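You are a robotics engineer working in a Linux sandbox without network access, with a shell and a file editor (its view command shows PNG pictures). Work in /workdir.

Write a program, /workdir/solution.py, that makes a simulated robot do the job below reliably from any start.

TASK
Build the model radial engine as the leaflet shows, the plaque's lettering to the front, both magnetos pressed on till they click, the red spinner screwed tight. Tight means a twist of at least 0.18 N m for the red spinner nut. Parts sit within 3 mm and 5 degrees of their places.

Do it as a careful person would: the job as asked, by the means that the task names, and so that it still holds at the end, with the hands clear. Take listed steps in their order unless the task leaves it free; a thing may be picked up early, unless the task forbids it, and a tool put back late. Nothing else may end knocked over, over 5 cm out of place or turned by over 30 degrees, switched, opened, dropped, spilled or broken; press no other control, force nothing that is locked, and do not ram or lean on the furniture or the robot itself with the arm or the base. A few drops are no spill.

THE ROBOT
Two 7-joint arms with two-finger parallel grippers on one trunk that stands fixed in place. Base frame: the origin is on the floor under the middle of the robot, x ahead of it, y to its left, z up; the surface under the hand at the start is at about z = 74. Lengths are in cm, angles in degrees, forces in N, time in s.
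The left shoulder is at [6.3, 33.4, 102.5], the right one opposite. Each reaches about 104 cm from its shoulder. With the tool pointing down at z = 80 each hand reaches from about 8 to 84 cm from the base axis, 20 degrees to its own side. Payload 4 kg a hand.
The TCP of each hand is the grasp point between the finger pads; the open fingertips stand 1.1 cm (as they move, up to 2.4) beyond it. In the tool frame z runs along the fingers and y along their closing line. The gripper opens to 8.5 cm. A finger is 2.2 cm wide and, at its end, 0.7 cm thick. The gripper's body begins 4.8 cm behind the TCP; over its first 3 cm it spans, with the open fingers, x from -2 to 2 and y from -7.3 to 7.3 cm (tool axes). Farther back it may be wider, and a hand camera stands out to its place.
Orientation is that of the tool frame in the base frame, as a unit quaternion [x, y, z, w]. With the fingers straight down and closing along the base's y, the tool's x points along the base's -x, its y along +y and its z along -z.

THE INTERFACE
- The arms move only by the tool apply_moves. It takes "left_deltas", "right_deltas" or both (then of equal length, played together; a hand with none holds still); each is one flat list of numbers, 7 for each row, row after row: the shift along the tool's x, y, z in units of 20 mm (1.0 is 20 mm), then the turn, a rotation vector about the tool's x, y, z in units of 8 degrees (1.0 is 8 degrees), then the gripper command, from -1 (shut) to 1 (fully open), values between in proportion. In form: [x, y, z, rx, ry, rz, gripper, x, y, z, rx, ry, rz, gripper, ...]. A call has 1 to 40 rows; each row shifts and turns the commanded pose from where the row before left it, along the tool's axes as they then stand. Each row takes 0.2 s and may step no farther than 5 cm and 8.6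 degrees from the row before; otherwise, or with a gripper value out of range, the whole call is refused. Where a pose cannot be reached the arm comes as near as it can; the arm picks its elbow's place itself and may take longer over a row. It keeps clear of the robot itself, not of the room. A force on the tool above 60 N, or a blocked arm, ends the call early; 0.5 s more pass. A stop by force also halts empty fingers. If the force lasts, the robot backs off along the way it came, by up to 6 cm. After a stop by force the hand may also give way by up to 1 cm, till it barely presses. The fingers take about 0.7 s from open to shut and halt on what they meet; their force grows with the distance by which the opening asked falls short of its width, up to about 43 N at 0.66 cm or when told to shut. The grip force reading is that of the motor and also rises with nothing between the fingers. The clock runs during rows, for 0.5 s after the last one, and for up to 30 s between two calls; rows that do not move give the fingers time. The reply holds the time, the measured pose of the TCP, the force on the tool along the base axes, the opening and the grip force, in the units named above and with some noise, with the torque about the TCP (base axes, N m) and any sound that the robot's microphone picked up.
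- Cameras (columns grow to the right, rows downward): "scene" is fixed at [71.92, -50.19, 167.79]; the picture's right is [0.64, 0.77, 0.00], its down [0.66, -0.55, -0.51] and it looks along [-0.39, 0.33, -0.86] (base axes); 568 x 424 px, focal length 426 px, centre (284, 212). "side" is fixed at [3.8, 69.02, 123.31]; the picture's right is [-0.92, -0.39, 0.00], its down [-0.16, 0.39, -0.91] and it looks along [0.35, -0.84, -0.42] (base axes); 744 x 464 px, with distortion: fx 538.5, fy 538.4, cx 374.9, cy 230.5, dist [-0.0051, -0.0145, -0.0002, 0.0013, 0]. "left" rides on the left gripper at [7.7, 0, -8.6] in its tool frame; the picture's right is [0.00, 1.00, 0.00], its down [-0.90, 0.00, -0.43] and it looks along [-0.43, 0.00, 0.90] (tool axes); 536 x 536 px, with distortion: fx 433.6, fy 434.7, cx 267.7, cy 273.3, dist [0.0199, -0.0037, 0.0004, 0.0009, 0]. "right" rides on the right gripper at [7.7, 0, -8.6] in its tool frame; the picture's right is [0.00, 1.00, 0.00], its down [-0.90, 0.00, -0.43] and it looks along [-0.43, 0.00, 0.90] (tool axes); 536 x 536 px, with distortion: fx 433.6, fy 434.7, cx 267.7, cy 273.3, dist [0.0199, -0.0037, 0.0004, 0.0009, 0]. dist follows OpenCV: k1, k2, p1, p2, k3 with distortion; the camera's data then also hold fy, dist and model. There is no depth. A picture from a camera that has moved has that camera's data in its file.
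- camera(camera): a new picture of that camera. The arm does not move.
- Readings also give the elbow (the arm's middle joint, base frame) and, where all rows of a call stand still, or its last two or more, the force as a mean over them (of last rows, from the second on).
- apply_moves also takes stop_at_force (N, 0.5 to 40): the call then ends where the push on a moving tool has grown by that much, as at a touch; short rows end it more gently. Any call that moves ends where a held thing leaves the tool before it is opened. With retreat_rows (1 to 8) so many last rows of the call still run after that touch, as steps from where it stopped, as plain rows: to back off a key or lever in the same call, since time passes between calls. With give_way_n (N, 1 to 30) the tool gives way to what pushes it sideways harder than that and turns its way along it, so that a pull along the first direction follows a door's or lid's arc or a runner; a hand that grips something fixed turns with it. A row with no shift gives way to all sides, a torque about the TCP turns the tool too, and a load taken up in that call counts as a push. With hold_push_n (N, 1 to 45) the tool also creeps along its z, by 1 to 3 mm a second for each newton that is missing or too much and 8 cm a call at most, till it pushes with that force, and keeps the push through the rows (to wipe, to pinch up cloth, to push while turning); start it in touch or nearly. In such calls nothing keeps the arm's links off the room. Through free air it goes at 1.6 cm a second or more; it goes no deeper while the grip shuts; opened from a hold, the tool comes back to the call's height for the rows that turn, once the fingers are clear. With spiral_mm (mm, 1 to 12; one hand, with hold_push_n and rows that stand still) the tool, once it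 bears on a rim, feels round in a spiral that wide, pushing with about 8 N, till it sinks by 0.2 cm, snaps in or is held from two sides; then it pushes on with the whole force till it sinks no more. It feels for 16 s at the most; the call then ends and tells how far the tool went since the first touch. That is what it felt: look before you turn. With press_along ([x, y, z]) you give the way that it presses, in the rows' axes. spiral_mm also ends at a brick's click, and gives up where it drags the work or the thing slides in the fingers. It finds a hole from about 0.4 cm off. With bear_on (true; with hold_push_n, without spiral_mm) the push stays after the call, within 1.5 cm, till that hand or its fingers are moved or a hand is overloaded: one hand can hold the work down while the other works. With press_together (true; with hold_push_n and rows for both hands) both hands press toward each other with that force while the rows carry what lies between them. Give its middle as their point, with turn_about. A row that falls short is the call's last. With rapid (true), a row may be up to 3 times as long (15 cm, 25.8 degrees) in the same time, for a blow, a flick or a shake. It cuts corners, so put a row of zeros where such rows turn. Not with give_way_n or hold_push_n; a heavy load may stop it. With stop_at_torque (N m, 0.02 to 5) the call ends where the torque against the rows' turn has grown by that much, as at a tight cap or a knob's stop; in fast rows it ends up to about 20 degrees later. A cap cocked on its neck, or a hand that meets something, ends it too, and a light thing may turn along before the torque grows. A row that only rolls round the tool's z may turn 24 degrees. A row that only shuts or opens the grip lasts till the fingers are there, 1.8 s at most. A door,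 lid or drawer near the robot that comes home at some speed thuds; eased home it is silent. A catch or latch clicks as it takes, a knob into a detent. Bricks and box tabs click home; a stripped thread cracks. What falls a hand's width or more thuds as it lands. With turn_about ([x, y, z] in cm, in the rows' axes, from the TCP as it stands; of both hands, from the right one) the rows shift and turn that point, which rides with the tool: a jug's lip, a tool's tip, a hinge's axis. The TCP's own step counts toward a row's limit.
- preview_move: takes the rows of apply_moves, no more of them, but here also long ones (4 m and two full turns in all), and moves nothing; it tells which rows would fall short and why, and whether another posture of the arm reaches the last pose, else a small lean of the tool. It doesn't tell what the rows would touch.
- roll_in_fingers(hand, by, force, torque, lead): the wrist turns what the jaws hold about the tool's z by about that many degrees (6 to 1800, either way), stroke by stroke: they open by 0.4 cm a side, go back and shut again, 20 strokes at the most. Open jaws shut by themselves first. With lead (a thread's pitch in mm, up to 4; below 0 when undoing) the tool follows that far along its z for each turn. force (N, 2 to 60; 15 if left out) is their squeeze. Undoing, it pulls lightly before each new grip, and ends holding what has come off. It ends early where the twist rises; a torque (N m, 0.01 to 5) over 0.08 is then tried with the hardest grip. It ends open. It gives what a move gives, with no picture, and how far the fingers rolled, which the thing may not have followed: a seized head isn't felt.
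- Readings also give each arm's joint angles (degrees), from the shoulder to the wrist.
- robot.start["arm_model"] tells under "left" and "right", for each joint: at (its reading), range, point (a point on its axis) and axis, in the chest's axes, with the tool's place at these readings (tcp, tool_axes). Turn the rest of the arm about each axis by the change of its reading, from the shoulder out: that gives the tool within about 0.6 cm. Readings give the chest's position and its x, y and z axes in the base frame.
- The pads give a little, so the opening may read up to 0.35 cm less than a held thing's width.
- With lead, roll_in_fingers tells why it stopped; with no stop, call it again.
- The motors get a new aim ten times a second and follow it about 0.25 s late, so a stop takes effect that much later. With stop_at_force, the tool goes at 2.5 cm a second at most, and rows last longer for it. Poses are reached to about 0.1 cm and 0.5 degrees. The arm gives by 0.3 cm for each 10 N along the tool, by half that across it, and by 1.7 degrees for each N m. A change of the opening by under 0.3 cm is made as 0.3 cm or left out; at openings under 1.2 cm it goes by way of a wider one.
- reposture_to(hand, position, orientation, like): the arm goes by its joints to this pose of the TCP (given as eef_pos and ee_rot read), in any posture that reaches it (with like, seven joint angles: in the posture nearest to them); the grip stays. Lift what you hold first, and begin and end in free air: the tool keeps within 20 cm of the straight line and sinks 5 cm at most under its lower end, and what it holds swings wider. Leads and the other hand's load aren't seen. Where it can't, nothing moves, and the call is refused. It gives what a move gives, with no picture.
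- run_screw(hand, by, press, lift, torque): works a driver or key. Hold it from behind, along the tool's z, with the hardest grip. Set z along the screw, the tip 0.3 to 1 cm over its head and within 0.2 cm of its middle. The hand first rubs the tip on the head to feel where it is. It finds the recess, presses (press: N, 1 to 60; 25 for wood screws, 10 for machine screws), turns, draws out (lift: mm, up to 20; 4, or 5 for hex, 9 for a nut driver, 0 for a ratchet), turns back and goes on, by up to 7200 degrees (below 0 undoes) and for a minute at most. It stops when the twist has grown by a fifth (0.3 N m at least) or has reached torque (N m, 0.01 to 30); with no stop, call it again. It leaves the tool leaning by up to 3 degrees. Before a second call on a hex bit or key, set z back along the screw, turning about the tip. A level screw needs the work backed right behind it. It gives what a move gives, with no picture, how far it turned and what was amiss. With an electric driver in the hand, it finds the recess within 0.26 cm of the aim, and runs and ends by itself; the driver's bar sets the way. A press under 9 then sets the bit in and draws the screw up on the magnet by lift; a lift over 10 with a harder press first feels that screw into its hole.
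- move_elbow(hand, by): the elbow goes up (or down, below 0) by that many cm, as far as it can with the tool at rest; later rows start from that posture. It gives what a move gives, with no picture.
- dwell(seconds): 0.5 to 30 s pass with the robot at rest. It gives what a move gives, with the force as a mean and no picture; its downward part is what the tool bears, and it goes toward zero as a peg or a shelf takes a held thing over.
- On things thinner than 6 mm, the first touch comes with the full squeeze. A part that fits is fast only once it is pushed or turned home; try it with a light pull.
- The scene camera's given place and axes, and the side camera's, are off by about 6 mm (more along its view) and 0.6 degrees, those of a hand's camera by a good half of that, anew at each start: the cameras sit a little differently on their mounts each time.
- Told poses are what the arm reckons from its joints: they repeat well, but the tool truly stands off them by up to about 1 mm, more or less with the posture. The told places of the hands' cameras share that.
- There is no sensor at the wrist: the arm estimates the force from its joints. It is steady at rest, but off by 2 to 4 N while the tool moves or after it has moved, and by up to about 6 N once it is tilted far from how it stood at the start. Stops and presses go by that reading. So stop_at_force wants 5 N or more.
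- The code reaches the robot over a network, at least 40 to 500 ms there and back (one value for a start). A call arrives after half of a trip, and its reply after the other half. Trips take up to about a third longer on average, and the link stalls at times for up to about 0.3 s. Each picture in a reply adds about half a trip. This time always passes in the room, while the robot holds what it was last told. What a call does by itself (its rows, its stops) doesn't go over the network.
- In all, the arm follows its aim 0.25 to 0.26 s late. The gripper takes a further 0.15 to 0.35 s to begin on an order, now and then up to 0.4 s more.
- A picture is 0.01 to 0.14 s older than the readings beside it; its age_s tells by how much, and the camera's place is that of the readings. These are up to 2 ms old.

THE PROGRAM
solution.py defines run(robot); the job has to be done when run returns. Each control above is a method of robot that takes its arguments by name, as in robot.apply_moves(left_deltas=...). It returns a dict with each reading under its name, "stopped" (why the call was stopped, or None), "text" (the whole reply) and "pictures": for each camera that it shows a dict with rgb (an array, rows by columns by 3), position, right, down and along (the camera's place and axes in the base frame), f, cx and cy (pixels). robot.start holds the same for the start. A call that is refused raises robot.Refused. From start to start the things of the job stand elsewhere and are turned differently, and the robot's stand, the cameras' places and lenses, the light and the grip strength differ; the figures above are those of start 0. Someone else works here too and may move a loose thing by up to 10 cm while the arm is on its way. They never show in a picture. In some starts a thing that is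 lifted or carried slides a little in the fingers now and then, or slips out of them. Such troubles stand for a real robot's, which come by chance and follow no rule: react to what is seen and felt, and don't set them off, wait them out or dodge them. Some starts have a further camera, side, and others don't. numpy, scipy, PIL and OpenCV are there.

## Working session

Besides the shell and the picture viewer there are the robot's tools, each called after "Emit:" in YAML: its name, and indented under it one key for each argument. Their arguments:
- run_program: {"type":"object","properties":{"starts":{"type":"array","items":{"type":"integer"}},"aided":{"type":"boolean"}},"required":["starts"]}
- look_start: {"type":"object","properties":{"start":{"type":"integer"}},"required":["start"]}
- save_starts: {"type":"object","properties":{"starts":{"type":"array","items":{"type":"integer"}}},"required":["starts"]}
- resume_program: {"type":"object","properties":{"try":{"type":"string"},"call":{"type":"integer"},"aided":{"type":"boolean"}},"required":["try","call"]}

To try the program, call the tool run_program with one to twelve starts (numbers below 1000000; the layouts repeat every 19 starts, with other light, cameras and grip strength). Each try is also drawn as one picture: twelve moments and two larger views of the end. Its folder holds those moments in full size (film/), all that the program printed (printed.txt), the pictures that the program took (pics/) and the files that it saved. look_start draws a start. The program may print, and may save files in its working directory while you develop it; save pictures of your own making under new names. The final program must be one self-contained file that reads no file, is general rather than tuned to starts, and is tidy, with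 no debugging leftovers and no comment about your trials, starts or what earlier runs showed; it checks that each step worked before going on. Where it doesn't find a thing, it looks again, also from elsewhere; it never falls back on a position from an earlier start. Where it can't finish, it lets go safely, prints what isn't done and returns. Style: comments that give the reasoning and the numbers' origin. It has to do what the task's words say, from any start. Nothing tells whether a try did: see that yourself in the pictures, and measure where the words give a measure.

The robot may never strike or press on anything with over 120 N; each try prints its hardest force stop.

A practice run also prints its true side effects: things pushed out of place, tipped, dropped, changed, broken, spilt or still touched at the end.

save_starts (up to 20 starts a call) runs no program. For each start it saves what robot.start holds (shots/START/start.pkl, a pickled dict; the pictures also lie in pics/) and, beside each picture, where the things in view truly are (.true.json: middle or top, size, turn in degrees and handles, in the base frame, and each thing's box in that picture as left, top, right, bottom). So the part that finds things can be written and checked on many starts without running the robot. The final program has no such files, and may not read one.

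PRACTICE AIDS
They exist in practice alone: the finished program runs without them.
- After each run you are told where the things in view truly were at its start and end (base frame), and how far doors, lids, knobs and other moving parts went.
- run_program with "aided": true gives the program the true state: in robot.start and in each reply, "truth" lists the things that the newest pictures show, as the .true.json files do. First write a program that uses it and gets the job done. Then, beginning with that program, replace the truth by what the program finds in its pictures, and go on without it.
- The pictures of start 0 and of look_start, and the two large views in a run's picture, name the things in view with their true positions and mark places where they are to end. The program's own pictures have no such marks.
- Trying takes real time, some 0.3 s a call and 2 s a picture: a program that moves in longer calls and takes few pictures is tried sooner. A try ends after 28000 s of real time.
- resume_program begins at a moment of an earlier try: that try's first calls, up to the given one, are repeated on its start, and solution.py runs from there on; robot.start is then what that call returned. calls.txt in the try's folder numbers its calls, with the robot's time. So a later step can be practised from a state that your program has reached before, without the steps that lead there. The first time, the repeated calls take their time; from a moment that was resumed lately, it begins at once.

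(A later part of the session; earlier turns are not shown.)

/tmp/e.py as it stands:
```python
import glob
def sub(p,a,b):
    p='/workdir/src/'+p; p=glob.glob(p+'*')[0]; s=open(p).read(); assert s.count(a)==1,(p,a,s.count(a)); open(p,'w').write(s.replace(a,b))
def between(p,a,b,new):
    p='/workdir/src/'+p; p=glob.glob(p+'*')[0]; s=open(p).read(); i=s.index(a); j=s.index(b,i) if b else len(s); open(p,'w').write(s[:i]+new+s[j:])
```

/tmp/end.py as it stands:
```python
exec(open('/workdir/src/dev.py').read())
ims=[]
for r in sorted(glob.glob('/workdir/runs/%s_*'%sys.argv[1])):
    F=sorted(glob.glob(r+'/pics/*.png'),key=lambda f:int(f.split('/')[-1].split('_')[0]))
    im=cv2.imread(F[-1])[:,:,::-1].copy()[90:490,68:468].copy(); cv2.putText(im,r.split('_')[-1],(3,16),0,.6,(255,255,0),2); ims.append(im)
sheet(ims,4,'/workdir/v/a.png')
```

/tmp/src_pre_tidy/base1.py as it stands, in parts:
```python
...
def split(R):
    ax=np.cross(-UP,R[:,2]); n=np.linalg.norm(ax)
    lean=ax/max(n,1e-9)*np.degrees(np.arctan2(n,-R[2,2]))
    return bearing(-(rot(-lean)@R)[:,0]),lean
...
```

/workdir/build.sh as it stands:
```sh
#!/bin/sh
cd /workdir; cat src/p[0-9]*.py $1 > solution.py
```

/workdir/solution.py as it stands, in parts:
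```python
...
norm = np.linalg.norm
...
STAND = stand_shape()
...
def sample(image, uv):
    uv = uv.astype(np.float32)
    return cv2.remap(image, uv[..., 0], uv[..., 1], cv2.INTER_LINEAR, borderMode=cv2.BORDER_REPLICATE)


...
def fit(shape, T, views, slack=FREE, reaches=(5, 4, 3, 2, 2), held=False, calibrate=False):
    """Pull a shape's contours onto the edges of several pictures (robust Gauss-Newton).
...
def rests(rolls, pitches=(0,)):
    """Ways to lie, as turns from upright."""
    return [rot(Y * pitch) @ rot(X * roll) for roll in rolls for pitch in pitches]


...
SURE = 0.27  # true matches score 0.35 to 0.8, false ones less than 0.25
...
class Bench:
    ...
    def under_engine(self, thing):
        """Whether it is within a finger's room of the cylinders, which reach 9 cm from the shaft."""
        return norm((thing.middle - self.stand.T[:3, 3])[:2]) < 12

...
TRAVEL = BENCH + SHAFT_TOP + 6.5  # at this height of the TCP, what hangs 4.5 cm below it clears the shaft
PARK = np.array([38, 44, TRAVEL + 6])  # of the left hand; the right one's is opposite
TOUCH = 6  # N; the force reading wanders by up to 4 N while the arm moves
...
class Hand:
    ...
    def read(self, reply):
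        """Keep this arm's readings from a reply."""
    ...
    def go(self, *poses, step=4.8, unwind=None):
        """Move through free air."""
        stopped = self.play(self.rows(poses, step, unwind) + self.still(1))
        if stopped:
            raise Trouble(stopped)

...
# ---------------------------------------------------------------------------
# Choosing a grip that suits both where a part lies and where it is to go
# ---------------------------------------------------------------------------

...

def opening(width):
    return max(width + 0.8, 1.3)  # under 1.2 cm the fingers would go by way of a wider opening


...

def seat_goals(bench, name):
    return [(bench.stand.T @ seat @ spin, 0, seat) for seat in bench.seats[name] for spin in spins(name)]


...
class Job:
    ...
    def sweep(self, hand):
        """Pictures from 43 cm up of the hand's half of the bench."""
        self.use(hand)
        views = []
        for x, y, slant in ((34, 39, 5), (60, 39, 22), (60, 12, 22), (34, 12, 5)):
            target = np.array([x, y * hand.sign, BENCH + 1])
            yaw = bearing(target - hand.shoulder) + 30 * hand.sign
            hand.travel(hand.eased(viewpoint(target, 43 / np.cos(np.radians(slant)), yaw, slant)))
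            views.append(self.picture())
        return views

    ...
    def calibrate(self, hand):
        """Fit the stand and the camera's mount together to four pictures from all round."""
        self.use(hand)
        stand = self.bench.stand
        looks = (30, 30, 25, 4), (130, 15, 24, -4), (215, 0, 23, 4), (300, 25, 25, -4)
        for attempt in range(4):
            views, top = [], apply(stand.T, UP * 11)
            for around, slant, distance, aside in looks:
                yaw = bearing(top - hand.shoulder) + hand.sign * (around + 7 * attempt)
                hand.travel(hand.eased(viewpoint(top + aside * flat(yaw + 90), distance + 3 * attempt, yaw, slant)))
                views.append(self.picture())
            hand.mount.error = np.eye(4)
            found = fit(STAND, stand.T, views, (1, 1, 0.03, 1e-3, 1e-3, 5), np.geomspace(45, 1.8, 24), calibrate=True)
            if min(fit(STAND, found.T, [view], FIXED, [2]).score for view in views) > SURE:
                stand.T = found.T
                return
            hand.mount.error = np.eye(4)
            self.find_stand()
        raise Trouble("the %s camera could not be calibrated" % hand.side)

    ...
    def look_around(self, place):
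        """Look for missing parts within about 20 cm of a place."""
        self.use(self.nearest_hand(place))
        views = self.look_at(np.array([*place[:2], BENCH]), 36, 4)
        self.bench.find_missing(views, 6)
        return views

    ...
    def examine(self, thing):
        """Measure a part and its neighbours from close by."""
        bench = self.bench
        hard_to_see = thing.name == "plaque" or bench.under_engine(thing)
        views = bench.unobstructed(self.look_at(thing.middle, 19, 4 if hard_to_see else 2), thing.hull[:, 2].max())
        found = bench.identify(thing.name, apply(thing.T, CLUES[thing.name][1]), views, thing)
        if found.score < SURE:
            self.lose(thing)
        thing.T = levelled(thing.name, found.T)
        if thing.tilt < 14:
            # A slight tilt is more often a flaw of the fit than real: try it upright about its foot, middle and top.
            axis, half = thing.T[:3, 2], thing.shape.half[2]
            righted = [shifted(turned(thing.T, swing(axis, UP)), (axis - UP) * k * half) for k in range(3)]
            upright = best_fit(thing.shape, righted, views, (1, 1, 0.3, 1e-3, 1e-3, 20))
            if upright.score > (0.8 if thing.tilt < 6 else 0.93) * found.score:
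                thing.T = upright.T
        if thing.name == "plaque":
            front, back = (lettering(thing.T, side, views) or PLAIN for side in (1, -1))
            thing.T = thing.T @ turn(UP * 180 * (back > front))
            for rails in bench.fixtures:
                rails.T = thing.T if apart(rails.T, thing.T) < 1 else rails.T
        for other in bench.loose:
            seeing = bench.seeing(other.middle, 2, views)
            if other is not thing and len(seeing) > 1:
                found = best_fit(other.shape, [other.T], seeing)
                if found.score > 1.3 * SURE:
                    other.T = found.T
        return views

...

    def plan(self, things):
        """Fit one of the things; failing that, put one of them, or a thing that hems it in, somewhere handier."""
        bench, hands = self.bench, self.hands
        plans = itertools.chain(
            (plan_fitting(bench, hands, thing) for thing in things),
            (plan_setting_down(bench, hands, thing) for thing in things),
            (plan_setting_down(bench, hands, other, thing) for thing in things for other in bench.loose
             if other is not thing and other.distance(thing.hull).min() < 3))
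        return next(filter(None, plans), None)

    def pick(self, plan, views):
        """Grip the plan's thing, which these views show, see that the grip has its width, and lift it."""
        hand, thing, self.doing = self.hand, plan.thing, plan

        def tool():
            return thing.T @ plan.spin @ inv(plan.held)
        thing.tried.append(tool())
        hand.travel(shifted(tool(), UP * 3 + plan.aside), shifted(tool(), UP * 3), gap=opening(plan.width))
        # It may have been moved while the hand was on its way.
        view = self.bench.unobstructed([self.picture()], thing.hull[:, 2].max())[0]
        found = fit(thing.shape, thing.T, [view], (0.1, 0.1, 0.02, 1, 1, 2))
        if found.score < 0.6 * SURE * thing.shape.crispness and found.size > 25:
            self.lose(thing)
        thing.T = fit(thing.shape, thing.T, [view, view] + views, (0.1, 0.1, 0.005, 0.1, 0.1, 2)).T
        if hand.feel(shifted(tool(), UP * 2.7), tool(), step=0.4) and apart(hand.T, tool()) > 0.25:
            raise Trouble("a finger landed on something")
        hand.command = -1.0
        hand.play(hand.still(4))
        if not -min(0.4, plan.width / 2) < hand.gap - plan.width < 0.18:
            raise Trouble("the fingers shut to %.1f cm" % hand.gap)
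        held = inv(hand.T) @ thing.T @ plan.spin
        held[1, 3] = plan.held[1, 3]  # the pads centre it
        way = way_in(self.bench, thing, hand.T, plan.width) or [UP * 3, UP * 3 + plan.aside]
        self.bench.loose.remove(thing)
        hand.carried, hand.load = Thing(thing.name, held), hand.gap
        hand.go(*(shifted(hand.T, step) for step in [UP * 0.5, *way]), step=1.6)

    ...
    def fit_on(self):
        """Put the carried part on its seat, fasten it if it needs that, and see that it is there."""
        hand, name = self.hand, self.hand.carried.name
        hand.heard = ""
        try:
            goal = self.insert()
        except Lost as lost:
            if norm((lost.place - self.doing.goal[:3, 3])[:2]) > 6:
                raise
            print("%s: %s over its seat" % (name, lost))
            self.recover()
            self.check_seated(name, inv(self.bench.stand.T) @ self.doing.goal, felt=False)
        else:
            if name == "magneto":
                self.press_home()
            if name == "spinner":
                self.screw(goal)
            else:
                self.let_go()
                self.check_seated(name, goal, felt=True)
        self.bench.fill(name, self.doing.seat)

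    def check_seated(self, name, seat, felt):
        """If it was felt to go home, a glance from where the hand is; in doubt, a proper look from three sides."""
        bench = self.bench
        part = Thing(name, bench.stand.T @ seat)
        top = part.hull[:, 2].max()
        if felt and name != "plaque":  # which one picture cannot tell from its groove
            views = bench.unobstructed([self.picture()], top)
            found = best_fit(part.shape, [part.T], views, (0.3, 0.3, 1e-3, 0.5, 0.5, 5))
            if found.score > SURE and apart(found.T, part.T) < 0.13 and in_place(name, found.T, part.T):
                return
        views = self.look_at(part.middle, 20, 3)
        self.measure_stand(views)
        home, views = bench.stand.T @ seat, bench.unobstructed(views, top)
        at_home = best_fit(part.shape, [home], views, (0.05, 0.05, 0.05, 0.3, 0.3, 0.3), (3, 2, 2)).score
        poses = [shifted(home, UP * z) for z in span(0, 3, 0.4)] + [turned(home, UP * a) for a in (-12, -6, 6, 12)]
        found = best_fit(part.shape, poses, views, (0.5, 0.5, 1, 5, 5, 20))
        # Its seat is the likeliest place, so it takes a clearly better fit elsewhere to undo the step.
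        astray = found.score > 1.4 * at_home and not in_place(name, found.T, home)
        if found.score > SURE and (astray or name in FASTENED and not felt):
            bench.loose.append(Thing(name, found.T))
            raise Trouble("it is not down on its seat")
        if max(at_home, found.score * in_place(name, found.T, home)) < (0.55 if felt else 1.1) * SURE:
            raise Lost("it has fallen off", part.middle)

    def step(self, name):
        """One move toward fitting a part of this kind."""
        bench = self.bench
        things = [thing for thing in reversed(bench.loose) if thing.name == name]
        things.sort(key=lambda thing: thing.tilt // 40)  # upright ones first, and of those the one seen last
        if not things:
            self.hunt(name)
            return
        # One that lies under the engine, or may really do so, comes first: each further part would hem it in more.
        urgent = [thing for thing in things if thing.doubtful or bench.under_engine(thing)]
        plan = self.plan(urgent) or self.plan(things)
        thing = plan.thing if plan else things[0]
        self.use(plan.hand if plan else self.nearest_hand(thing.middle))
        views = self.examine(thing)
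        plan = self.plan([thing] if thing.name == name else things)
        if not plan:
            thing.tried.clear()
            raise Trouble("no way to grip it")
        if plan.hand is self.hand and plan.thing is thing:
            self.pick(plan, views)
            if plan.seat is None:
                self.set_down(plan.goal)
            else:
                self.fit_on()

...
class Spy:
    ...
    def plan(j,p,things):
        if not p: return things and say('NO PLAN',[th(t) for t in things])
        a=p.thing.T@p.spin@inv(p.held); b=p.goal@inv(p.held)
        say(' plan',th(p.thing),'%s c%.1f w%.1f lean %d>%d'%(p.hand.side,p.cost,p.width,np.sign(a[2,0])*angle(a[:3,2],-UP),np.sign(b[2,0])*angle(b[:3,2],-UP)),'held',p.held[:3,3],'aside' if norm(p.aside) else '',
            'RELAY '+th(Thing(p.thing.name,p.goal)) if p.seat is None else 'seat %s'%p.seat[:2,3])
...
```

```bash
cd /workdir; cat > /tmp/x.py <<'EOF'
exec(open('/tmp/e.py').read())
sub('p70','''        hard_to_see = thing.name == "plaque" or bench.under_engine(thing)
''','''        hard_to_see = thing.name == "plaque" or thing.doubtful or thing.tried or bench.under_engine(thing)
''')
sub('p70','''            thing.tried.clear()
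''','''            thing.tried, thing.doubtful = [], True
''')
sub('p70','(0.55 if felt else 1.1) * SURE','(0.55 if felt else 1) * SURE')
sub('p70','''        """Pictures from 43 cm up of the hand's half of the bench."""
''','''        """Pictures of all that the hand reaches on its side. From 43 cm up each spans 53 cm, so they overlap by half."""
'''.replace('Pictures of all that the hand reaches on its side. From 43 cm up each spans 53 cm, so they overlap by half.',"Pictures of the hand's half of the bench. From 43 cm up each spans 53 cm, so they overlap by half."))
sub('p70','''        """Look for missing parts within about 20 cm of a place."""
''','''        """Look for missing parts within about 20 cm of a place: twice as far as someone else may move one."""
''')
sub('p70','''        if not -min(0.4, plan.width / 2) < hand.gap - plan.width < 0.18:
''','''        if not -min(0.4, plan.width / 2) < hand.gap - plan.width < 0.18:  # the pads give by up to 0.35 cm
''')
sub('p70','''            found = fit(STAND, stand.T, views, (1, 1, 0.03''','''            # At this distance the errors of the mount and of the rough place add up to some 40 px.
            found = fit(STAND, stand.T, views, (1, 1, 0.03''')
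sub('p70','''            if norm((lost.place - self.doing.goal[:3, 3])[:2]) > 6:
                raise
            print("%s: %s over its seat" % (name, lost))
''','''            if norm((lost.place - self.doing.goal[:3, 3])[:2]) > 6:
                raise
            print("%s: %s over its seat" % (name, lost))  # so it may have dropped into place
''')
sub('p70','''    def plan(self, things):''','''    def plan(self, things):''')
sub('p60','''# Choosing a grip that suits both where a part lies and where it is to go
''','''# Choosing a grip that suits both where a part lies and where it is to go.
# Costs only rank the choices that are possible; 1 is about the worth of a
# deep grip over one with the very fingertips.
''')
sub('p60','''def opening(width):
''','''def opening(width):
    """The gap that leaves 0.4 cm on each side of a part."""
''')
sub('p60','''def seat_goals(bench, name):
''','''def seat_goals(bench, name):
    """The goals at which a part is on one of its empty seats."""
''')
sub('p50','''TRAVEL + 6])  # of the left hand; the right one's is opposite''','''TRAVEL + 6])  # of the left hand, off to its own side; the right one's is opposite''')
EOF
python3 /tmp/x.py; ./build.sh; grep -n '.\{121,\}' solution.py; python3 - <<'EOF'
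import ast,re,collections
s=open('/workdir/solution.py').read(); t=ast.parse(s)
names=collections.Counter(re.findall(r'[A-Za-z_]\w*',s))
for n in ast.walk(t):
    if isinstance(n,(ast.FunctionDef,ast.ClassDef)) and names[n.name]<2: print('unused',n.name)
for n in t.body:
    if isinstance(n,ast.Assign):
        for x in ast.walk(n.targets[0]):
            if isinstance(x,ast.Name) and names[x.id]<2: print('unused',x.id)
for f in ast.walk(t):
    if isinstance(f,ast.FunctionDef):
        st={x.id for x in ast.walk(f) if isinstance(x,ast.Name) and isinstance(x.ctx,ast.Store)}|{a.arg for a in f.args.args}
        ld={x.id for x in ast.walk(f) if isinstance(x,ast.Name) and isinstance(x.ctx,ast.Load)}
        if st-ld-{'_','self'}: print(f.name,st-ld-{'_','self'})
L=s.split('\n')
for i,l in enumerate(L):
    if l!=l.rstrip(): print('ws',i+1)
    if i>3 and not any(L[i-2:i+1]): print('blank3',i+1)
    if re.match(r'(def|class|@)',l) and not L[i-1].startswith(('@','#')) and (L[i-1] or L[i-2]): print('blank',i+1,l)
print(len(L))
EOF
grep -n -i -e 'trial' -e 'debug' -e '\bstarts\?\b' -e '\bruns\?\b' -e truth -e 'open(' solution.py | cut -c1-150
```

```text
blank 527 def sample(image, uv):
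blank 733 def rests(rolls, pitches=(0,)):
2035
226:            points, runs, weights = np.split(other.edges, [3, 6], axis=1)
227:            self.edges = np.r_[self.edges, np.c_[apply(T, points), runs @ T[:3, :3].T, weights]]
642:        run = self.project(points + 0.01 * rows[:, 3:6] @ T[:3, :3].T)[0] - uv
643:        length = norm(run, axis=1) * local[:, 2] / (0.01 * self.focal[0])  # edges seen end-on count less
645:        return points, uv, local, unit(run)[:, ::-1] * [1, -1], weight
958:            points, runs = np.split(shape.edges[::3, :6], 2, axis=1) @ rot(UP * -yaw)
962:                direction = np.round(bearing(view.project(points + 0.1 * runs)[0] - uv) / 22.5 + 4).astype(int) % 8
994:        # It may have settled on the wrong one of two edges that run side by side.
1077:        model = robot.start["arm_model"][side]
1079:        self.shoulder = np.array(robot.start["chest position"]) + [*joints[0, :2], joints[1, 2]]
1087:        self.read(robot.start)
1129:        """Rows through the poses. They start from the measured pose, which takes out what the last move left."""
1132:            start, (yaw0, lean0), (yaw1, lean1) = here, yaw_and_lean(here), yaw_and_lean(goal)
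1134:            twist += wrap(self.posture(goal)[0] - self.posture(start)[0]) - spin
1138:            n = int(max(apart(start, goal) / step, (abs(spin) + norm(lean1 - lean0)) / 8.4)) + 1
1140:                there = pose(start[:3, 3] + f * (goal[:3, 3] - start[:3, 3]),
1333:    Costs start as lower bounds; the dearer check for room is made only on the choice that is cheapest so far.
1878:        """Run the spinner down its thread until the wrist feels the full twist, and see that it is home."""
2022:def run(robot):
```

```bash
cd /workdir; cat > /tmp/x.py <<'EOF'
exec(open('/tmp/e.py').read())
sub('p30','\ndef sample(image, uv):\n','\n\ndef sample(image, uv):\n    """The image\'s values at a table of pixels, which need not be whole."""\n')
sub('p40','\ndef rests(','\n\ndef rests(')
EOF
python3 /tmp/x.py; ./build.sh; python3 -c "import solution"; cp solution.py /tmp/final_023.py; md5sum solution.py
```

```text
6f2d55899a305c078b3f13b4b4dbbd03  solution.py
```

Emit:
run_program:
  starts: [1908,1914,1915,1903,1907,1909,1917]

```text
start 1908: the program ran to its end; ended at 1942 s after 686 calls; force stops 0; side effects: none; picture: runs/023_start1908/film.png
truly, at the start (base frame, cm): engine stand middle [35.3, -4.0, 83.9], turned 92.0 degrees; engine cylinder middle [35.4, 30.2, 76.2], turned -102.0 degrees; engine cylinder middle [26.5, 21.2, 76.3], turned -115.0 degrees; engine cylinder middle [29.3, 6.4, 76.3], turned -15.0 degrees; engine cylinder middle [44.5, 22.5, 76.3], turned -147.0 degrees; engine cylinder middle [50.3, 9.7, 76.3], turned 126.0 degrees; engine cylinder middle [44.2, 31.3, 76.3], turned -173.0 degrees; engine cylinder middle [37.2, 20.6, 76.3], turned 65.0 degrees; brass plaque middle [46.1, 14.0, 76.2], turned -91.0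 degrees; cam gear middle [42.6, -30.4, 75.6], turned 163.0 degrees; front cover middle [43.3, -21.6, 76.3], turned 127.0 degrees; nose case middle [43.3, -40.8, 76.0], turned -90.0 degrees; thrust collar middle [28.7, -26.4, 75.4], turned -71.0 degrees; wooden propeller middle [57.8, -38.1, 75.1], turned -138.0 degrees; hub plate middle [25.1, -41.3, 75.3], turned 26.0 degrees; magneto middle [35.6, -23.5, 76.0], turned -90.0 degrees
truly, at the end (base frame, cm): engine stand middle [35.2, -3.9, 83.9], turned 92.0 degrees; engine cylinder middle [28.8, 0.6, 83.3], turned 131.0 degrees; engine cylinder middle [34.3, -9.8, 83.3], turned -75.0 degrees; engine cylinder middle [38.1, -1.2, 83.3], turned 28.0 degrees; engine cylinder middle [38.3, -6.4, 83.3], turned -23.0 degrees; engine cylinder middle [33.9, 2.0, 83.3], turned 79.0 degrees; engine cylinder middle [26.7, -4.2, 83.3], turned -178.0 degrees; engine cylinder middle [29.2, -8.8, 83.3], turned -126.0 degrees; brass plaque middle [42.8, -3.6, 77.3], turned 92.0 degrees; cam gear middle [32.7, -4.0, 85.3], turned -161.0 degrees; front cover middle [32.8, -4.0, 86.0], turned -88.0 degrees; nose case middle [32.8, -4.0, 88.5], turned 4.0 degrees; thrust collar middle [32.7, -4.0, 90.1], turned -33.0 degrees; wooden propeller middle [32.7, -4.0, 91.3], turned -88.0 degrees; hub plate middle [32.8, -4.0, 92.4], turned 47.0 degrees; magneto middle [32.7, -1.4, 87.6], turned -10.0 degrees
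cylinder: it binds in its slot
cylinder: it binds in its slot
cylinder: it slipped out of the fingers
thrust collar: it slipped out of the fingers
The engine is built.

start 1914: the program ran to its end; ended at 2166 s after 729 calls; force stops 0; side effects: none; picture: runs/023_start1914/film.png
truly, at the start (base frame, cm): engine stand middle [63.3, 0.7, 83.9], turned 93.0 degrees; engine cylinder middle [44.9, 23.5, 76.3], turned -108.0 degrees; engine cylinder middle [52.3, 13.2, 75.3], turned 2.0 degrees; engine cylinder middle [59.8, 24.5, 76.3], turned -22.0 degrees; engine cylinder middle [46.4, 32.3, 76.3], turned -97.0 degrees; engine cylinder middle [56.0, 36.8, 76.3], turned 80.0 degrees; engine cylinder middle [65.0, 31.9, 76.3], turned 14.0 degrees; engine cylinder middle [63.3, 17.7, 76.3], turned -137.0 degrees; brass plaque middle [66.0, 24.9, 76.2], turned -90.0 degrees; cam gear middle [65.6, -22.2, 75.6], turned -33.0 degrees; front cover middle [63.5, -13.2, 76.3], turned -18.0 degrees; nose case middle [63.3, -30.8, 76.0], turned -90.0 degrees; thrust collar middle [45.7, -30.6, 75.4], turned 115.0 degrees; wooden propeller middle [71.3, -22.0, 75.6], turned -90.0 degrees; hub plate middle [44.2, -11.0, 75.0], turned -100.0 degrees; magneto middle [55.6, -13.5, 76.0], turned -90.0 degrees
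truly, at the end (base frame, cm): engine stand middle [63.3, 0.7, 83.9], turned 93.0 degrees; engine cylinder middle [54.9, 0.2, 83.3], turned -177.0 degrees; engine cylinder middle [66.5, -1.7, 83.3], turned -22.0 degrees; engine cylinder middle [57.4, -4.4, 83.3], turned -125.0 degrees; engine cylinder middle [62.6, -5.2, 83.3], turned -74.0 degrees; engine cylinder middle [56.9, 5.1, 83.3], turned 132.0 degrees; engine cylinder middle [66.2, 3.5, 83.3], turned 29.0 degrees; engine cylinder middle [61.9, 6.6, 83.3], turned 81.0 degrees; brass plaque middle [70.9, 1.2, 77.3], turned 93.0 degrees; cam gear middle [60.9, 0.6, 85.3], turned 147.0 degrees; front cover middle [60.9, 0.6, 86.0], turned -87.0 degrees; nose case middle [61.0, 0.6, 88.5], turned -20.0 degrees; thrust collar middle [61.0, 0.6, 90.1], turned 139.0 degrees; wooden propeller middle [60.9, 0.6, 91.3], turned -87.0 degrees; hub plate middle [60.9, 0.6, 92.4], turned 169.0 degrees; magneto middle [60.8, 3.1, 87.6], turned -48.0 degrees
cylinder: it is no longer where it was
cylinder: it binds in its slot
spinner: it slipped out of the fingers
The engine is built.

start 1915: the program ran to its end; ended at 1750 s after 594 calls; force stops 0; side effects: none; picture: runs/023_start1915/film.png
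truly, at the start (base frame, cm): engine stand middle [49.3, 3.8, 83.9], turned 42.0 degrees; engine cylinder middle [36.9, 35.0, 76.3], turned -114.0 degrees; engine cylinder middle [29.4, 36.0, 76.1], turned 180.0 degrees; engine cylinder middle [28.8, 12.7, 75.6], turned 150.0 degrees; engine cylinder middle [44.4, 38.4, 76.3], turned 118.0 degrees; engine cylinder middle [30.3, 24.9, 76.3], turned -150.0 degrees; engine cylinder middle [46.5, 20.0, 76.3], turned -60.0 degrees; engine cylinder middle [51.9, 32.9, 76.3], turned -15.0 degrees; brass plaque middle [52.6, 24.5, 76.2], turned -90.0 degrees; cam gear middle [48.3, -23.5, 75.6], turned -90.0 degrees; front cover middle [48.3, -14.5, 76.3], turned -90.0 degrees; nose case middle [48.3, -30.8, 76.0], turned -90.0 degrees; thrust collar middle [40.2, -35.6, 75.0], turned 145.0 degrees; wooden propeller middle [56.3, -22.0, 75.6], turned -90.0 degrees; hub plate middle [30.2, -33.1, 75.3], turned -17.0 degrees; magneto middle [40.6, -13.5, 76.0], turned -90.0 degrees
truly, at the end (base frame, cm): engine stand middle [49.3, 3.8, 83.9], turned 42.0 degrees; engine cylinder middle [53.0, 8.5, 83.3], turned 29.0 degrees; engine cylinder middle [53.3, 3.3, 83.3], turned -22.0 degrees; engine cylinder middle [49.4, -0.2, 83.3], turned -74.0 degrees; engine cylinder middle [44.2, 0.7, 83.3], turned -125.0 degrees; engine cylinder middle [43.6, 10.1, 83.3], turned 132.0 degrees; engine cylinder middle [48.7, 11.6, 83.3], turned 80.0 degrees; engine cylinder middle [41.7, 5.2, 83.3], turned -177.0 degrees; brass plaque middle [54.4, -1.9, 77.3], turned 42.0 degrees; cam gear middle [47.7, 5.6, 85.3], turned 19.0 degrees; front cover middle [47.7, 5.6, 86.0], turned -138.0 degrees; nose case middle [47.7, 5.6, 88.5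], turned -58.0 degrees; wooden propeller middle [47.7, 5.6, 91.3], turned -138.0 degrees; hub plate middle [47.7, 5.6, 92.4], turned 92.0 degrees; magneto middle [49.6, 7.3, 87.6], turned -72.0 degrees; magneto middle [45.8, 3.9, 87.6], turned -37.0 degrees
The engine is built.

start 1903: the program ran to its end; ended at 2035 s after 631 calls; force stops 0; side effects: none; picture: runs/023_start1903/film.png
truly, at the start (base frame, cm): engine stand middle [58.2, -4.0, 83.9], turned -101.0 degrees; engine cylinder middle [42.3, 10.5, 76.1], turned 124.0 degrees; engine cylinder middle [52.7, 11.6, 76.3], turned 21.0 degrees; engine cylinder middle [42.1, 21.7, 76.3], turned 67.0 degrees; engine cylinder middle [45.3, 27.9, 76.3], turned 177.0 degrees; engine cylinder middle [50.1, 20.0, 76.3], turned 82.0 degrees; engine cylinder middle [57.6, 22.3, 76.3], turned 71.0 degrees; engine cylinder middle [55.5, 30.6, 76.3], turned 114.0 degrees; brass plaque middle [60.7, 17.3, 76.2], turned -96.0 degrees; cam gear middle [59.0, -28.4, 75.6], turned -89.0 degrees; front cover middle [58.9, -19.4, 76.3], turned -89.0 degrees; nose case middle [59.1, -35.7, 76.0], turned -89.0 degrees; thrust collar middle [48.1, -29.6, 75.4], turned 65.0 degrees; wooden propeller middle [67.0, -26.9, 75.6], turned -89.0 degrees; hub plate middle [39.7, -19.0, 75.0], turned -37.0 degrees; magneto middle [51.2, -18.5, 76.0], turned -89.0 degrees
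truly, at the end (base frame, cm): engine stand middle [58.2, -4.0, 83.9], turned -101.0 degrees; engine cylinder middle [63.3, -9.9, 83.3], turned -63.0 degrees; engine cylinder middle [58.1, -10.0, 83.3], turned -114.0 degrees; engine cylinder middle [65.2, -0.6, 83.3], turned 40.0 degrees; engine cylinder middle [55.7, -0.9, 83.3], turned 143.0 degrees; engine cylinder middle [66.5, -5.7, 83.3], turned -11.0 degrees; engine cylinder middle [54.7, -6.0, 83.3], turned -166.0 degrees; engine cylinder middle [60.4, 1.5, 83.3], turned 92.0 degrees; brass plaque middle [50.7, -2.5, 77.3], turned -101.0 degrees; cam gear middle [60.6, -4.5, 85.3], turned -99.0 degrees; front cover middle [60.5, -4.5, 86.0], turned -101.0 degrees; nose case middle [60.6, -4.5, 88.5], turned -24.0 degrees; thrust collar middle [60.6, -4.5, 90.1], turned 93.0 degrees; wooden propeller middle [60.5, -4.5, 91.3], turned -101.0 degrees; hub plate middle [60.6, -4.5, 92.4], turned -137.0 degrees; magneto middle [61.1, -2.0, 87.6], turned -30.0 degrees
cylinder: it binds in its slot
front cover: it does not go over the studs
The engine is built.

start 1907: the program ran to its end; ended at 1907 s after 667 calls; force stops 0; side effects: none; picture: runs/023_start1907/film.png
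truly, at the start (base frame, cm): engine stand middle [52.0, -9.1, 83.9], turned -84.0 degrees; engine cylinder middle [60.3, 7.0, 76.3], turned -178.0 degrees; engine cylinder middle [40.0, 19.0, 76.3], turned 0.0 degrees; engine cylinder middle [51.6, 4.4, 75.4], turned -175.0 degrees; engine cylinder middle [52.3, 11.8, 76.3], turned 144.0 degrees; engine cylinder middle [40.9, 9.7, 76.3], turned -136.0 degrees; engine cylinder middle [34.6, 33.6, 75.3], turned -162.0 degrees; engine cylinder middle [46.7, 25.3, 76.3], turned 113.0 degrees; brass plaque middle [57.6, 14.5, 76.2], turned -90.0 degrees; cam gear middle [53.1, -34.5, 75.6], turned -177.0 degrees; front cover middle [52.7, -24.1, 76.3], turned -88.0 degrees; nose case middle [53.4, -40.4, 76.0], turned -88.0 degrees; thrust collar middle [35.7, -44.0, 75.4], turned -135.0 degrees; wooden propeller middle [65.3, -35.1, 75.3], turned -89.0 degrees; hub plate middle [43.9, -41.8, 75.3], turned 27.0 degrees; magneto middle [43.4, -24.0, 76.0], turned -28.0 degrees
truly, at the end (base frame, cm): engine stand middle [52.1, -9.1, 83.9], turned -84.0 degrees; engine cylinder middle [57.7, -3.8, 83.3], turned 58.0 degrees; engine cylinder middle [48.7, -6.9, 83.3], turned 160.0 degrees; engine cylinder middle [60.5, -8.2, 83.3], turned 6.0 degrees; engine cylinder middle [58.7, -13.2, 83.3], turned -45.0 degrees; engine cylinder middle [53.7, -14.9, 83.3], turned -97.0 degrees; engine cylinder middle [52.5, -3.2, 83.3], turned 109.0 degrees; engine cylinder middle [49.3, -12.1, 83.3], turned -148.0 degrees; brass plaque middle [44.5, -10.0, 77.3], turned -83.0 degrees; cam gear middle [54.5, -8.9, 85.3], turned 44.0 degrees; front cover middle [54.4, -8.9, 86.0], turned 96.0 degrees; nose case middle [54.5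, -8.9, 88.5], turned 7.0 degrees; thrust collar middle [54.5, -8.9, 90.1], turned -86.0 degrees; wooden propeller middle [54.4, -8.9, 91.3], turned 96.0 degrees; hub plate middle [54.4, -8.9, 92.4], turned 66.0 degrees; magneto middle [54.2, -6.3, 87.6], turned 64.0 degrees
The engine is built.

start 1909: the program ran to its end; ended at 1696 s after 601 calls; force stops 0; side effects: none; picture: runs/023_start1909/film.png
truly, at the start (base frame, cm): engine stand middle [62.1, -3.5, 83.9], turned -88.0 degrees; engine cylinder middle [43.8, 24.7, 76.1], turned 23.0 degrees; engine cylinder middle [49.6, 15.8, 76.3], turned -25.0 degrees; engine cylinder middle [49.0, 8.6, 76.3], turned 31.0 degrees; engine cylinder middle [43.1, 34.1, 75.3], turned 32.0 degrees; engine cylinder middle [67.4, 29.2, 76.3], turned -47.0 degrees; engine cylinder middle [73.2, 10.0, 76.3], turned 114.0 degrees; engine cylinder middle [61.5, 7.9, 76.3], turned 35.0 degrees; brass plaque middle [67.6, 14.5, 76.2], turned -90.0 degrees; cam gear middle [67.5, -34.4, 75.6], turned 82.0 degrees; front cover middle [66.0, -25.6, 76.3], turned -91.0 degrees; nose case middle [65.8, -41.9, 76.0], turned -91.0 degrees; thrust collar middle [51.5, -28.7, 75.4], turned -123.0 degrees; wooden propeller middle [73.9, -33.3, 75.6], turned -91.0 degrees; hub plate middle [50.8, -18.6, 74.8], turned 136.0 degrees; magneto middle [58.4, -24.5, 76.0], turned -91.0 degrees
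truly, at the end (base frame, cm): engine stand middle [62.2, -3.5, 83.9], turned -88.0 degrees; engine cylinder middle [70.6, -3.2, 83.3], turned 2.0 degrees; engine cylinder middle [68.5, -8.0, 83.3], turned -50.0 degrees; engine cylinder middle [68.2, 1.4, 83.3], turned 53.0 degrees; engine cylinder middle [63.4, -9.3, 83.3], turned -101.0 degrees; engine cylinder middle [59.0, -0.9, 83.3], turned 156.0 degrees; engine cylinder middle [59.2, -6.2, 83.3], turned -153.0 degrees; engine cylinder middle [63.1, 2.5, 83.3], turned 104.0 degrees; brass plaque middle [54.6, -3.7, 77.3], turned -88.0 degrees; cam gear middle [64.6, -3.4, 85.3], turned 90.0 degrees; front cover middle [64.5, -3.4, 86.0], turned -88.0 degrees; nose case middle [64.6, -3.4, 88.5], turned -10.0 degrees; thrust collar middle [64.6, -3.4, 90.1], turned -95.0 degrees; wooden propeller middle [64.6, -3.4, 91.3], turned -88.0 degrees; hub plate middle [64.6, -3.4, 92.4], turned 75.0 degrees; magneto middle [64.5, -0.8, 87.6], turned -16.0 degrees
The engine is built.

start 1917: the program ran to its end; ended at 1866 s after 618 calls; force stops 0; side effects: none; picture: runs/023_start1917/film.png
truly, at the start (base frame, cm): engine stand middle [50.3, -0.3, 83.9], turned -167.0 degrees; engine cylinder middle [36.5, 33.6, 76.3], turned 20.0 degrees; engine cylinder middle [39.1, 26.5, 76.3], turned -144.0 degrees; engine cylinder middle [39.1, 16.6, 76.3], turned -1.0 degrees; engine cylinder middle [47.8, 33.3, 76.3], turned 143.0 degrees; engine cylinder middle [36.7, 9.0, 75.3], turned -173.0 degrees; engine cylinder middle [46.7, 19.2, 76.3], turned -115.0 degrees; engine cylinder middle [55.8, 29.4, 76.3], turned -34.0 degrees; brass plaque middle [56.7, 20.3, 76.2], turned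 -91.0 degrees; cam gear middle [53.0, -28.1, 75.6], turned -84.0 degrees; front cover middle [52.2, -19.1, 76.3], turned -84.0 degrees; nose case middle [53.7, -35.3, 76.0], turned -84.0 degrees; thrust collar middle [46.5, -13.4, 75.0], turned -77.0 degrees; wooden propeller middle [60.8, -25.8, 75.6], turned -84.0 degrees; hub plate middle [34.6, -28.4, 75.3], turned 74.0 degrees; magneto middle [45.2, -19.2, 76.0], turned -64.0 degrees
truly, at the end (base frame, cm): engine stand middle [50.3, -0.3, 83.9], turned -167.0 degrees; engine cylinder middle [44.8, -2.7, 83.3], turned -180.0 degrees; engine cylinder middle [52.1, 3.2, 83.3], turned 77.0 degrees; engine cylinder middle [56.2, 0.0, 83.3], turned 26.0 degrees; engine cylinder middle [52.2, -8.6, 83.3], turned -77.0 degrees; engine cylinder middle [56.2, -5.3, 83.3], turned -26.0 degrees; engine cylinder middle [47.0, 2.0, 83.3], turned 129.0 degrees; engine cylinder middle [47.0, -7.4, 83.3], turned -128.0 degrees; brass plaque middle [48.5, 7.1, 77.3], turned -167.0 degrees; cam gear middle [50.8, -2.7, 85.3], turned 147.0 degrees; front cover middle [50.8, -2.7, 86.0], turned 13.0 degrees; nose case middle [50.8, -2.6, 88.5], turned -57.0 degrees; thrust collar middle [50.8, -2.7, 90.1], turned 153.0 degrees; wooden propeller middle [50.8, -2.7, 91.3], turned -167.0 degrees; hub plate middle [50.8, -2.7, 92.4], turned 90.0 degrees; magneto middle [48.3, -3.3, 87.6], turned -72.0 degrees
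spinner: it is no longer where it was
The engine is built.
```

```bash
cd /workdir; export OMP_NUM_THREADS=1; python3 /tmp/end.py 023; ls runs/023_start1915 runs/023_start1915/film; tail -12 runs/023_start1915/calls.txt | cut -c1-220; for r in runs/023_*; do echo $r snap $(grep -c snap $r/calls.txt) thud $(grep -c thud $r/calls.txt) torque $(grep -c 'rose to' $r/calls.txt); done
```

```text
runs/023_start1915:
calls.txt
film
film.png
pics
printed.txt
solution.py

runs/023_start1915/film:
00_0s.png
01_35s.png
02_93s.png
03_170s.png
04_272s.png
05_390s.png
06_605s.png
07_834s.png
08_1034s.png
09_1213s.png
10_1495s.png
11_1750s.png
583 1682.3 s apply_moves
584 1684.7 s reposture_to
585 1684.7 s camera
586 1690.6 s apply_moves
587 1692.8 s reposture_to
588 1695.6 s apply_moves
589 1696.5 s apply_moves
590 1740.2 s roll_in_fingers
591 1740.2 s camera
592 1742.2 s apply_moves
593 1746.9 s apply_moves
594 1750.0 s reposture_to
runs/023_start1903 snap 0 thud 0 torque 0
runs/023_start1907 snap 0 thud 0 torque 0
runs/023_start1908 snap 0 thud 0 torque 0
runs/023_start1909 snap 0 thud 0 torque 0
runs/023_start1914 snap 0 thud 0 torque 0
runs/023_start1915 snap 0 thud 0 torque 0
runs/023_start1917 snap 0 thud 0 torque 0
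```

View /workdir/v/a.png

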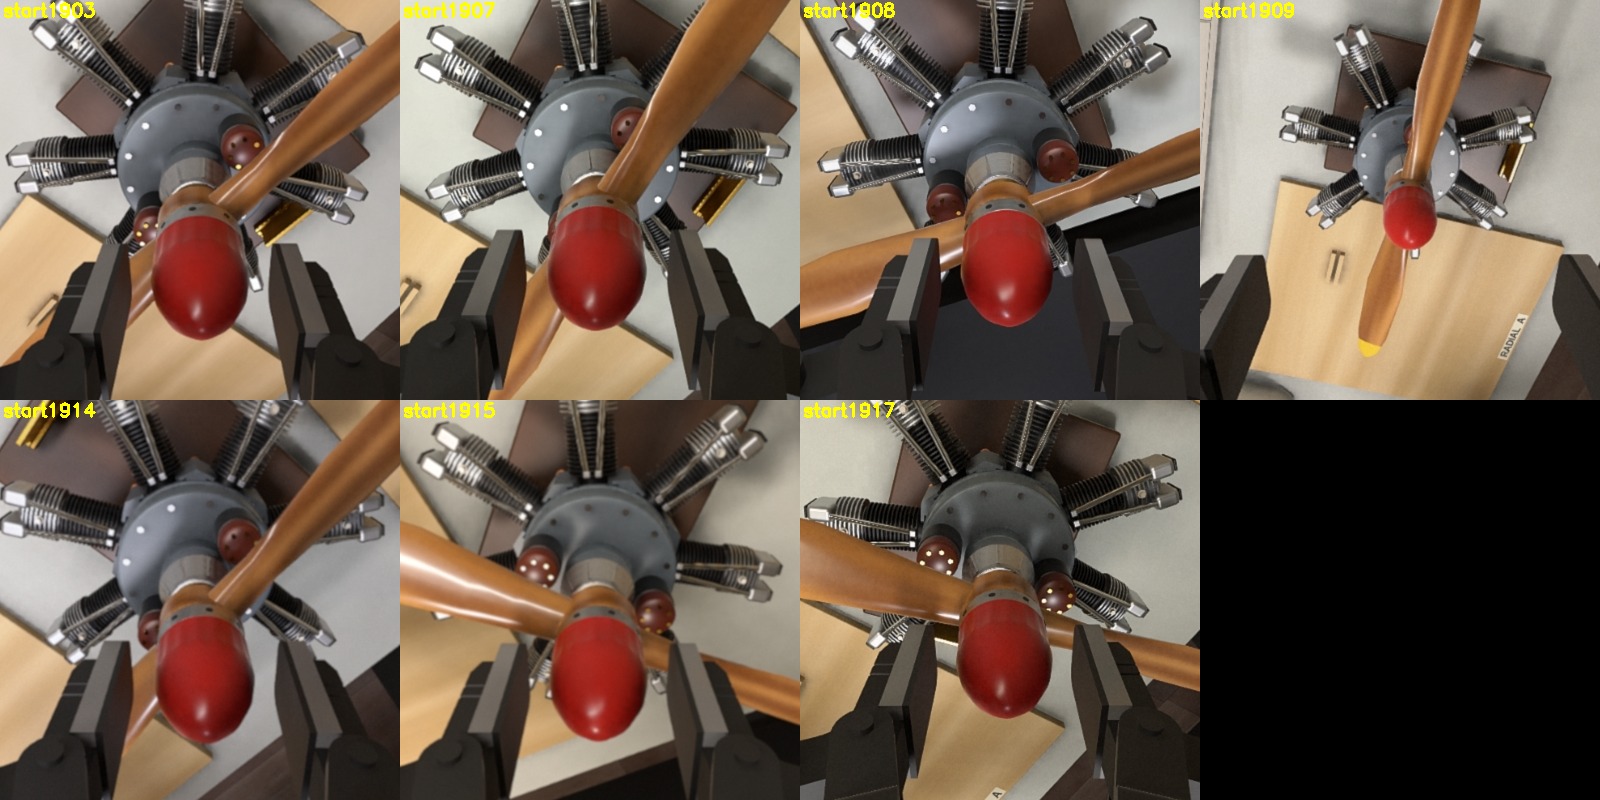

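View /workdir/runs/023_start1915/film.png

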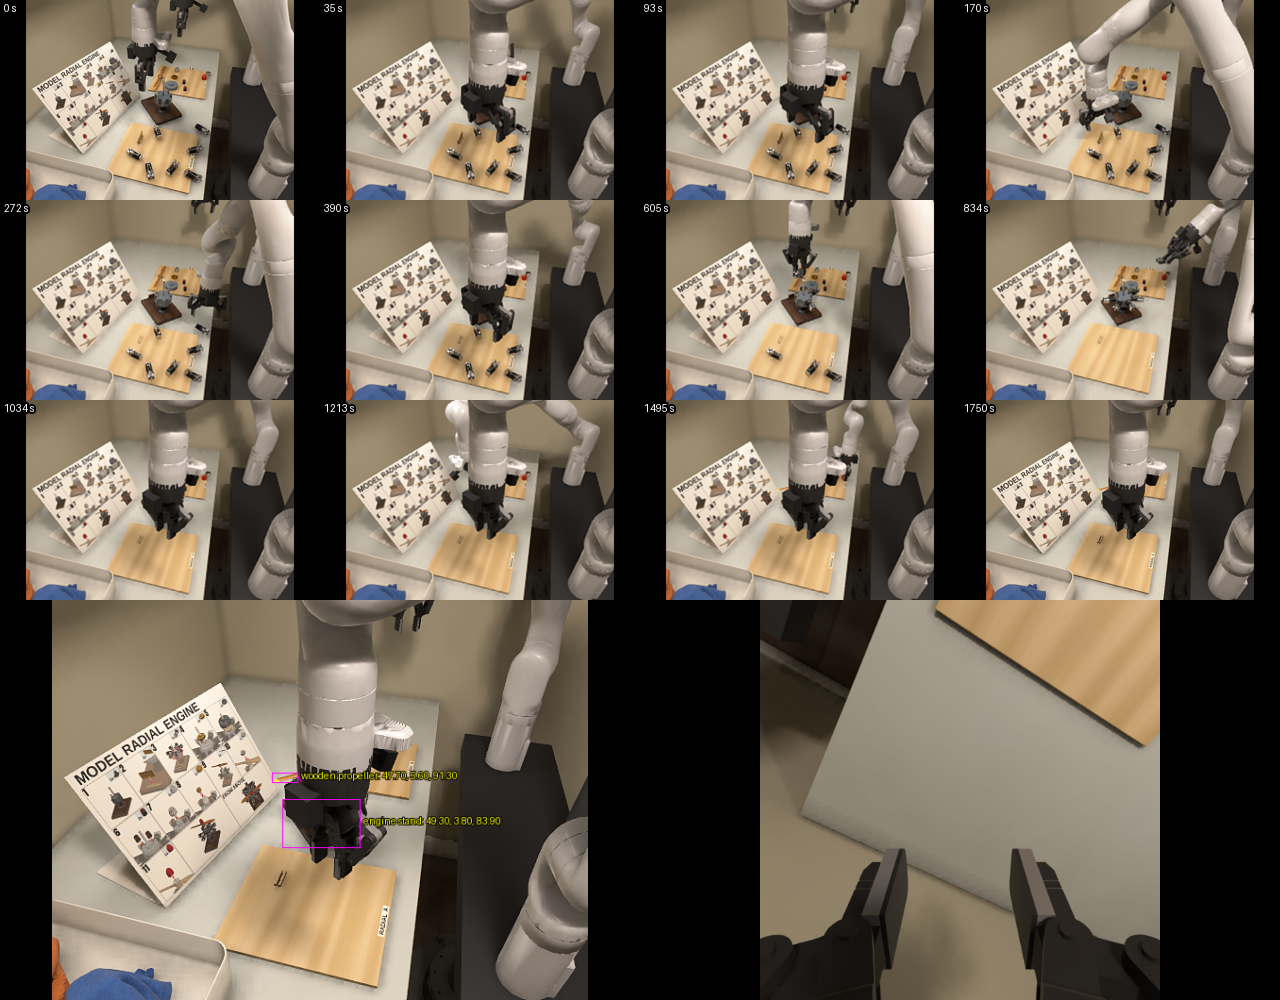

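```bash
cd /workdir; md5sum solution.py
```

```text
6f2d55899a305c078b3f13b4b4dbbd03  solution.py
```

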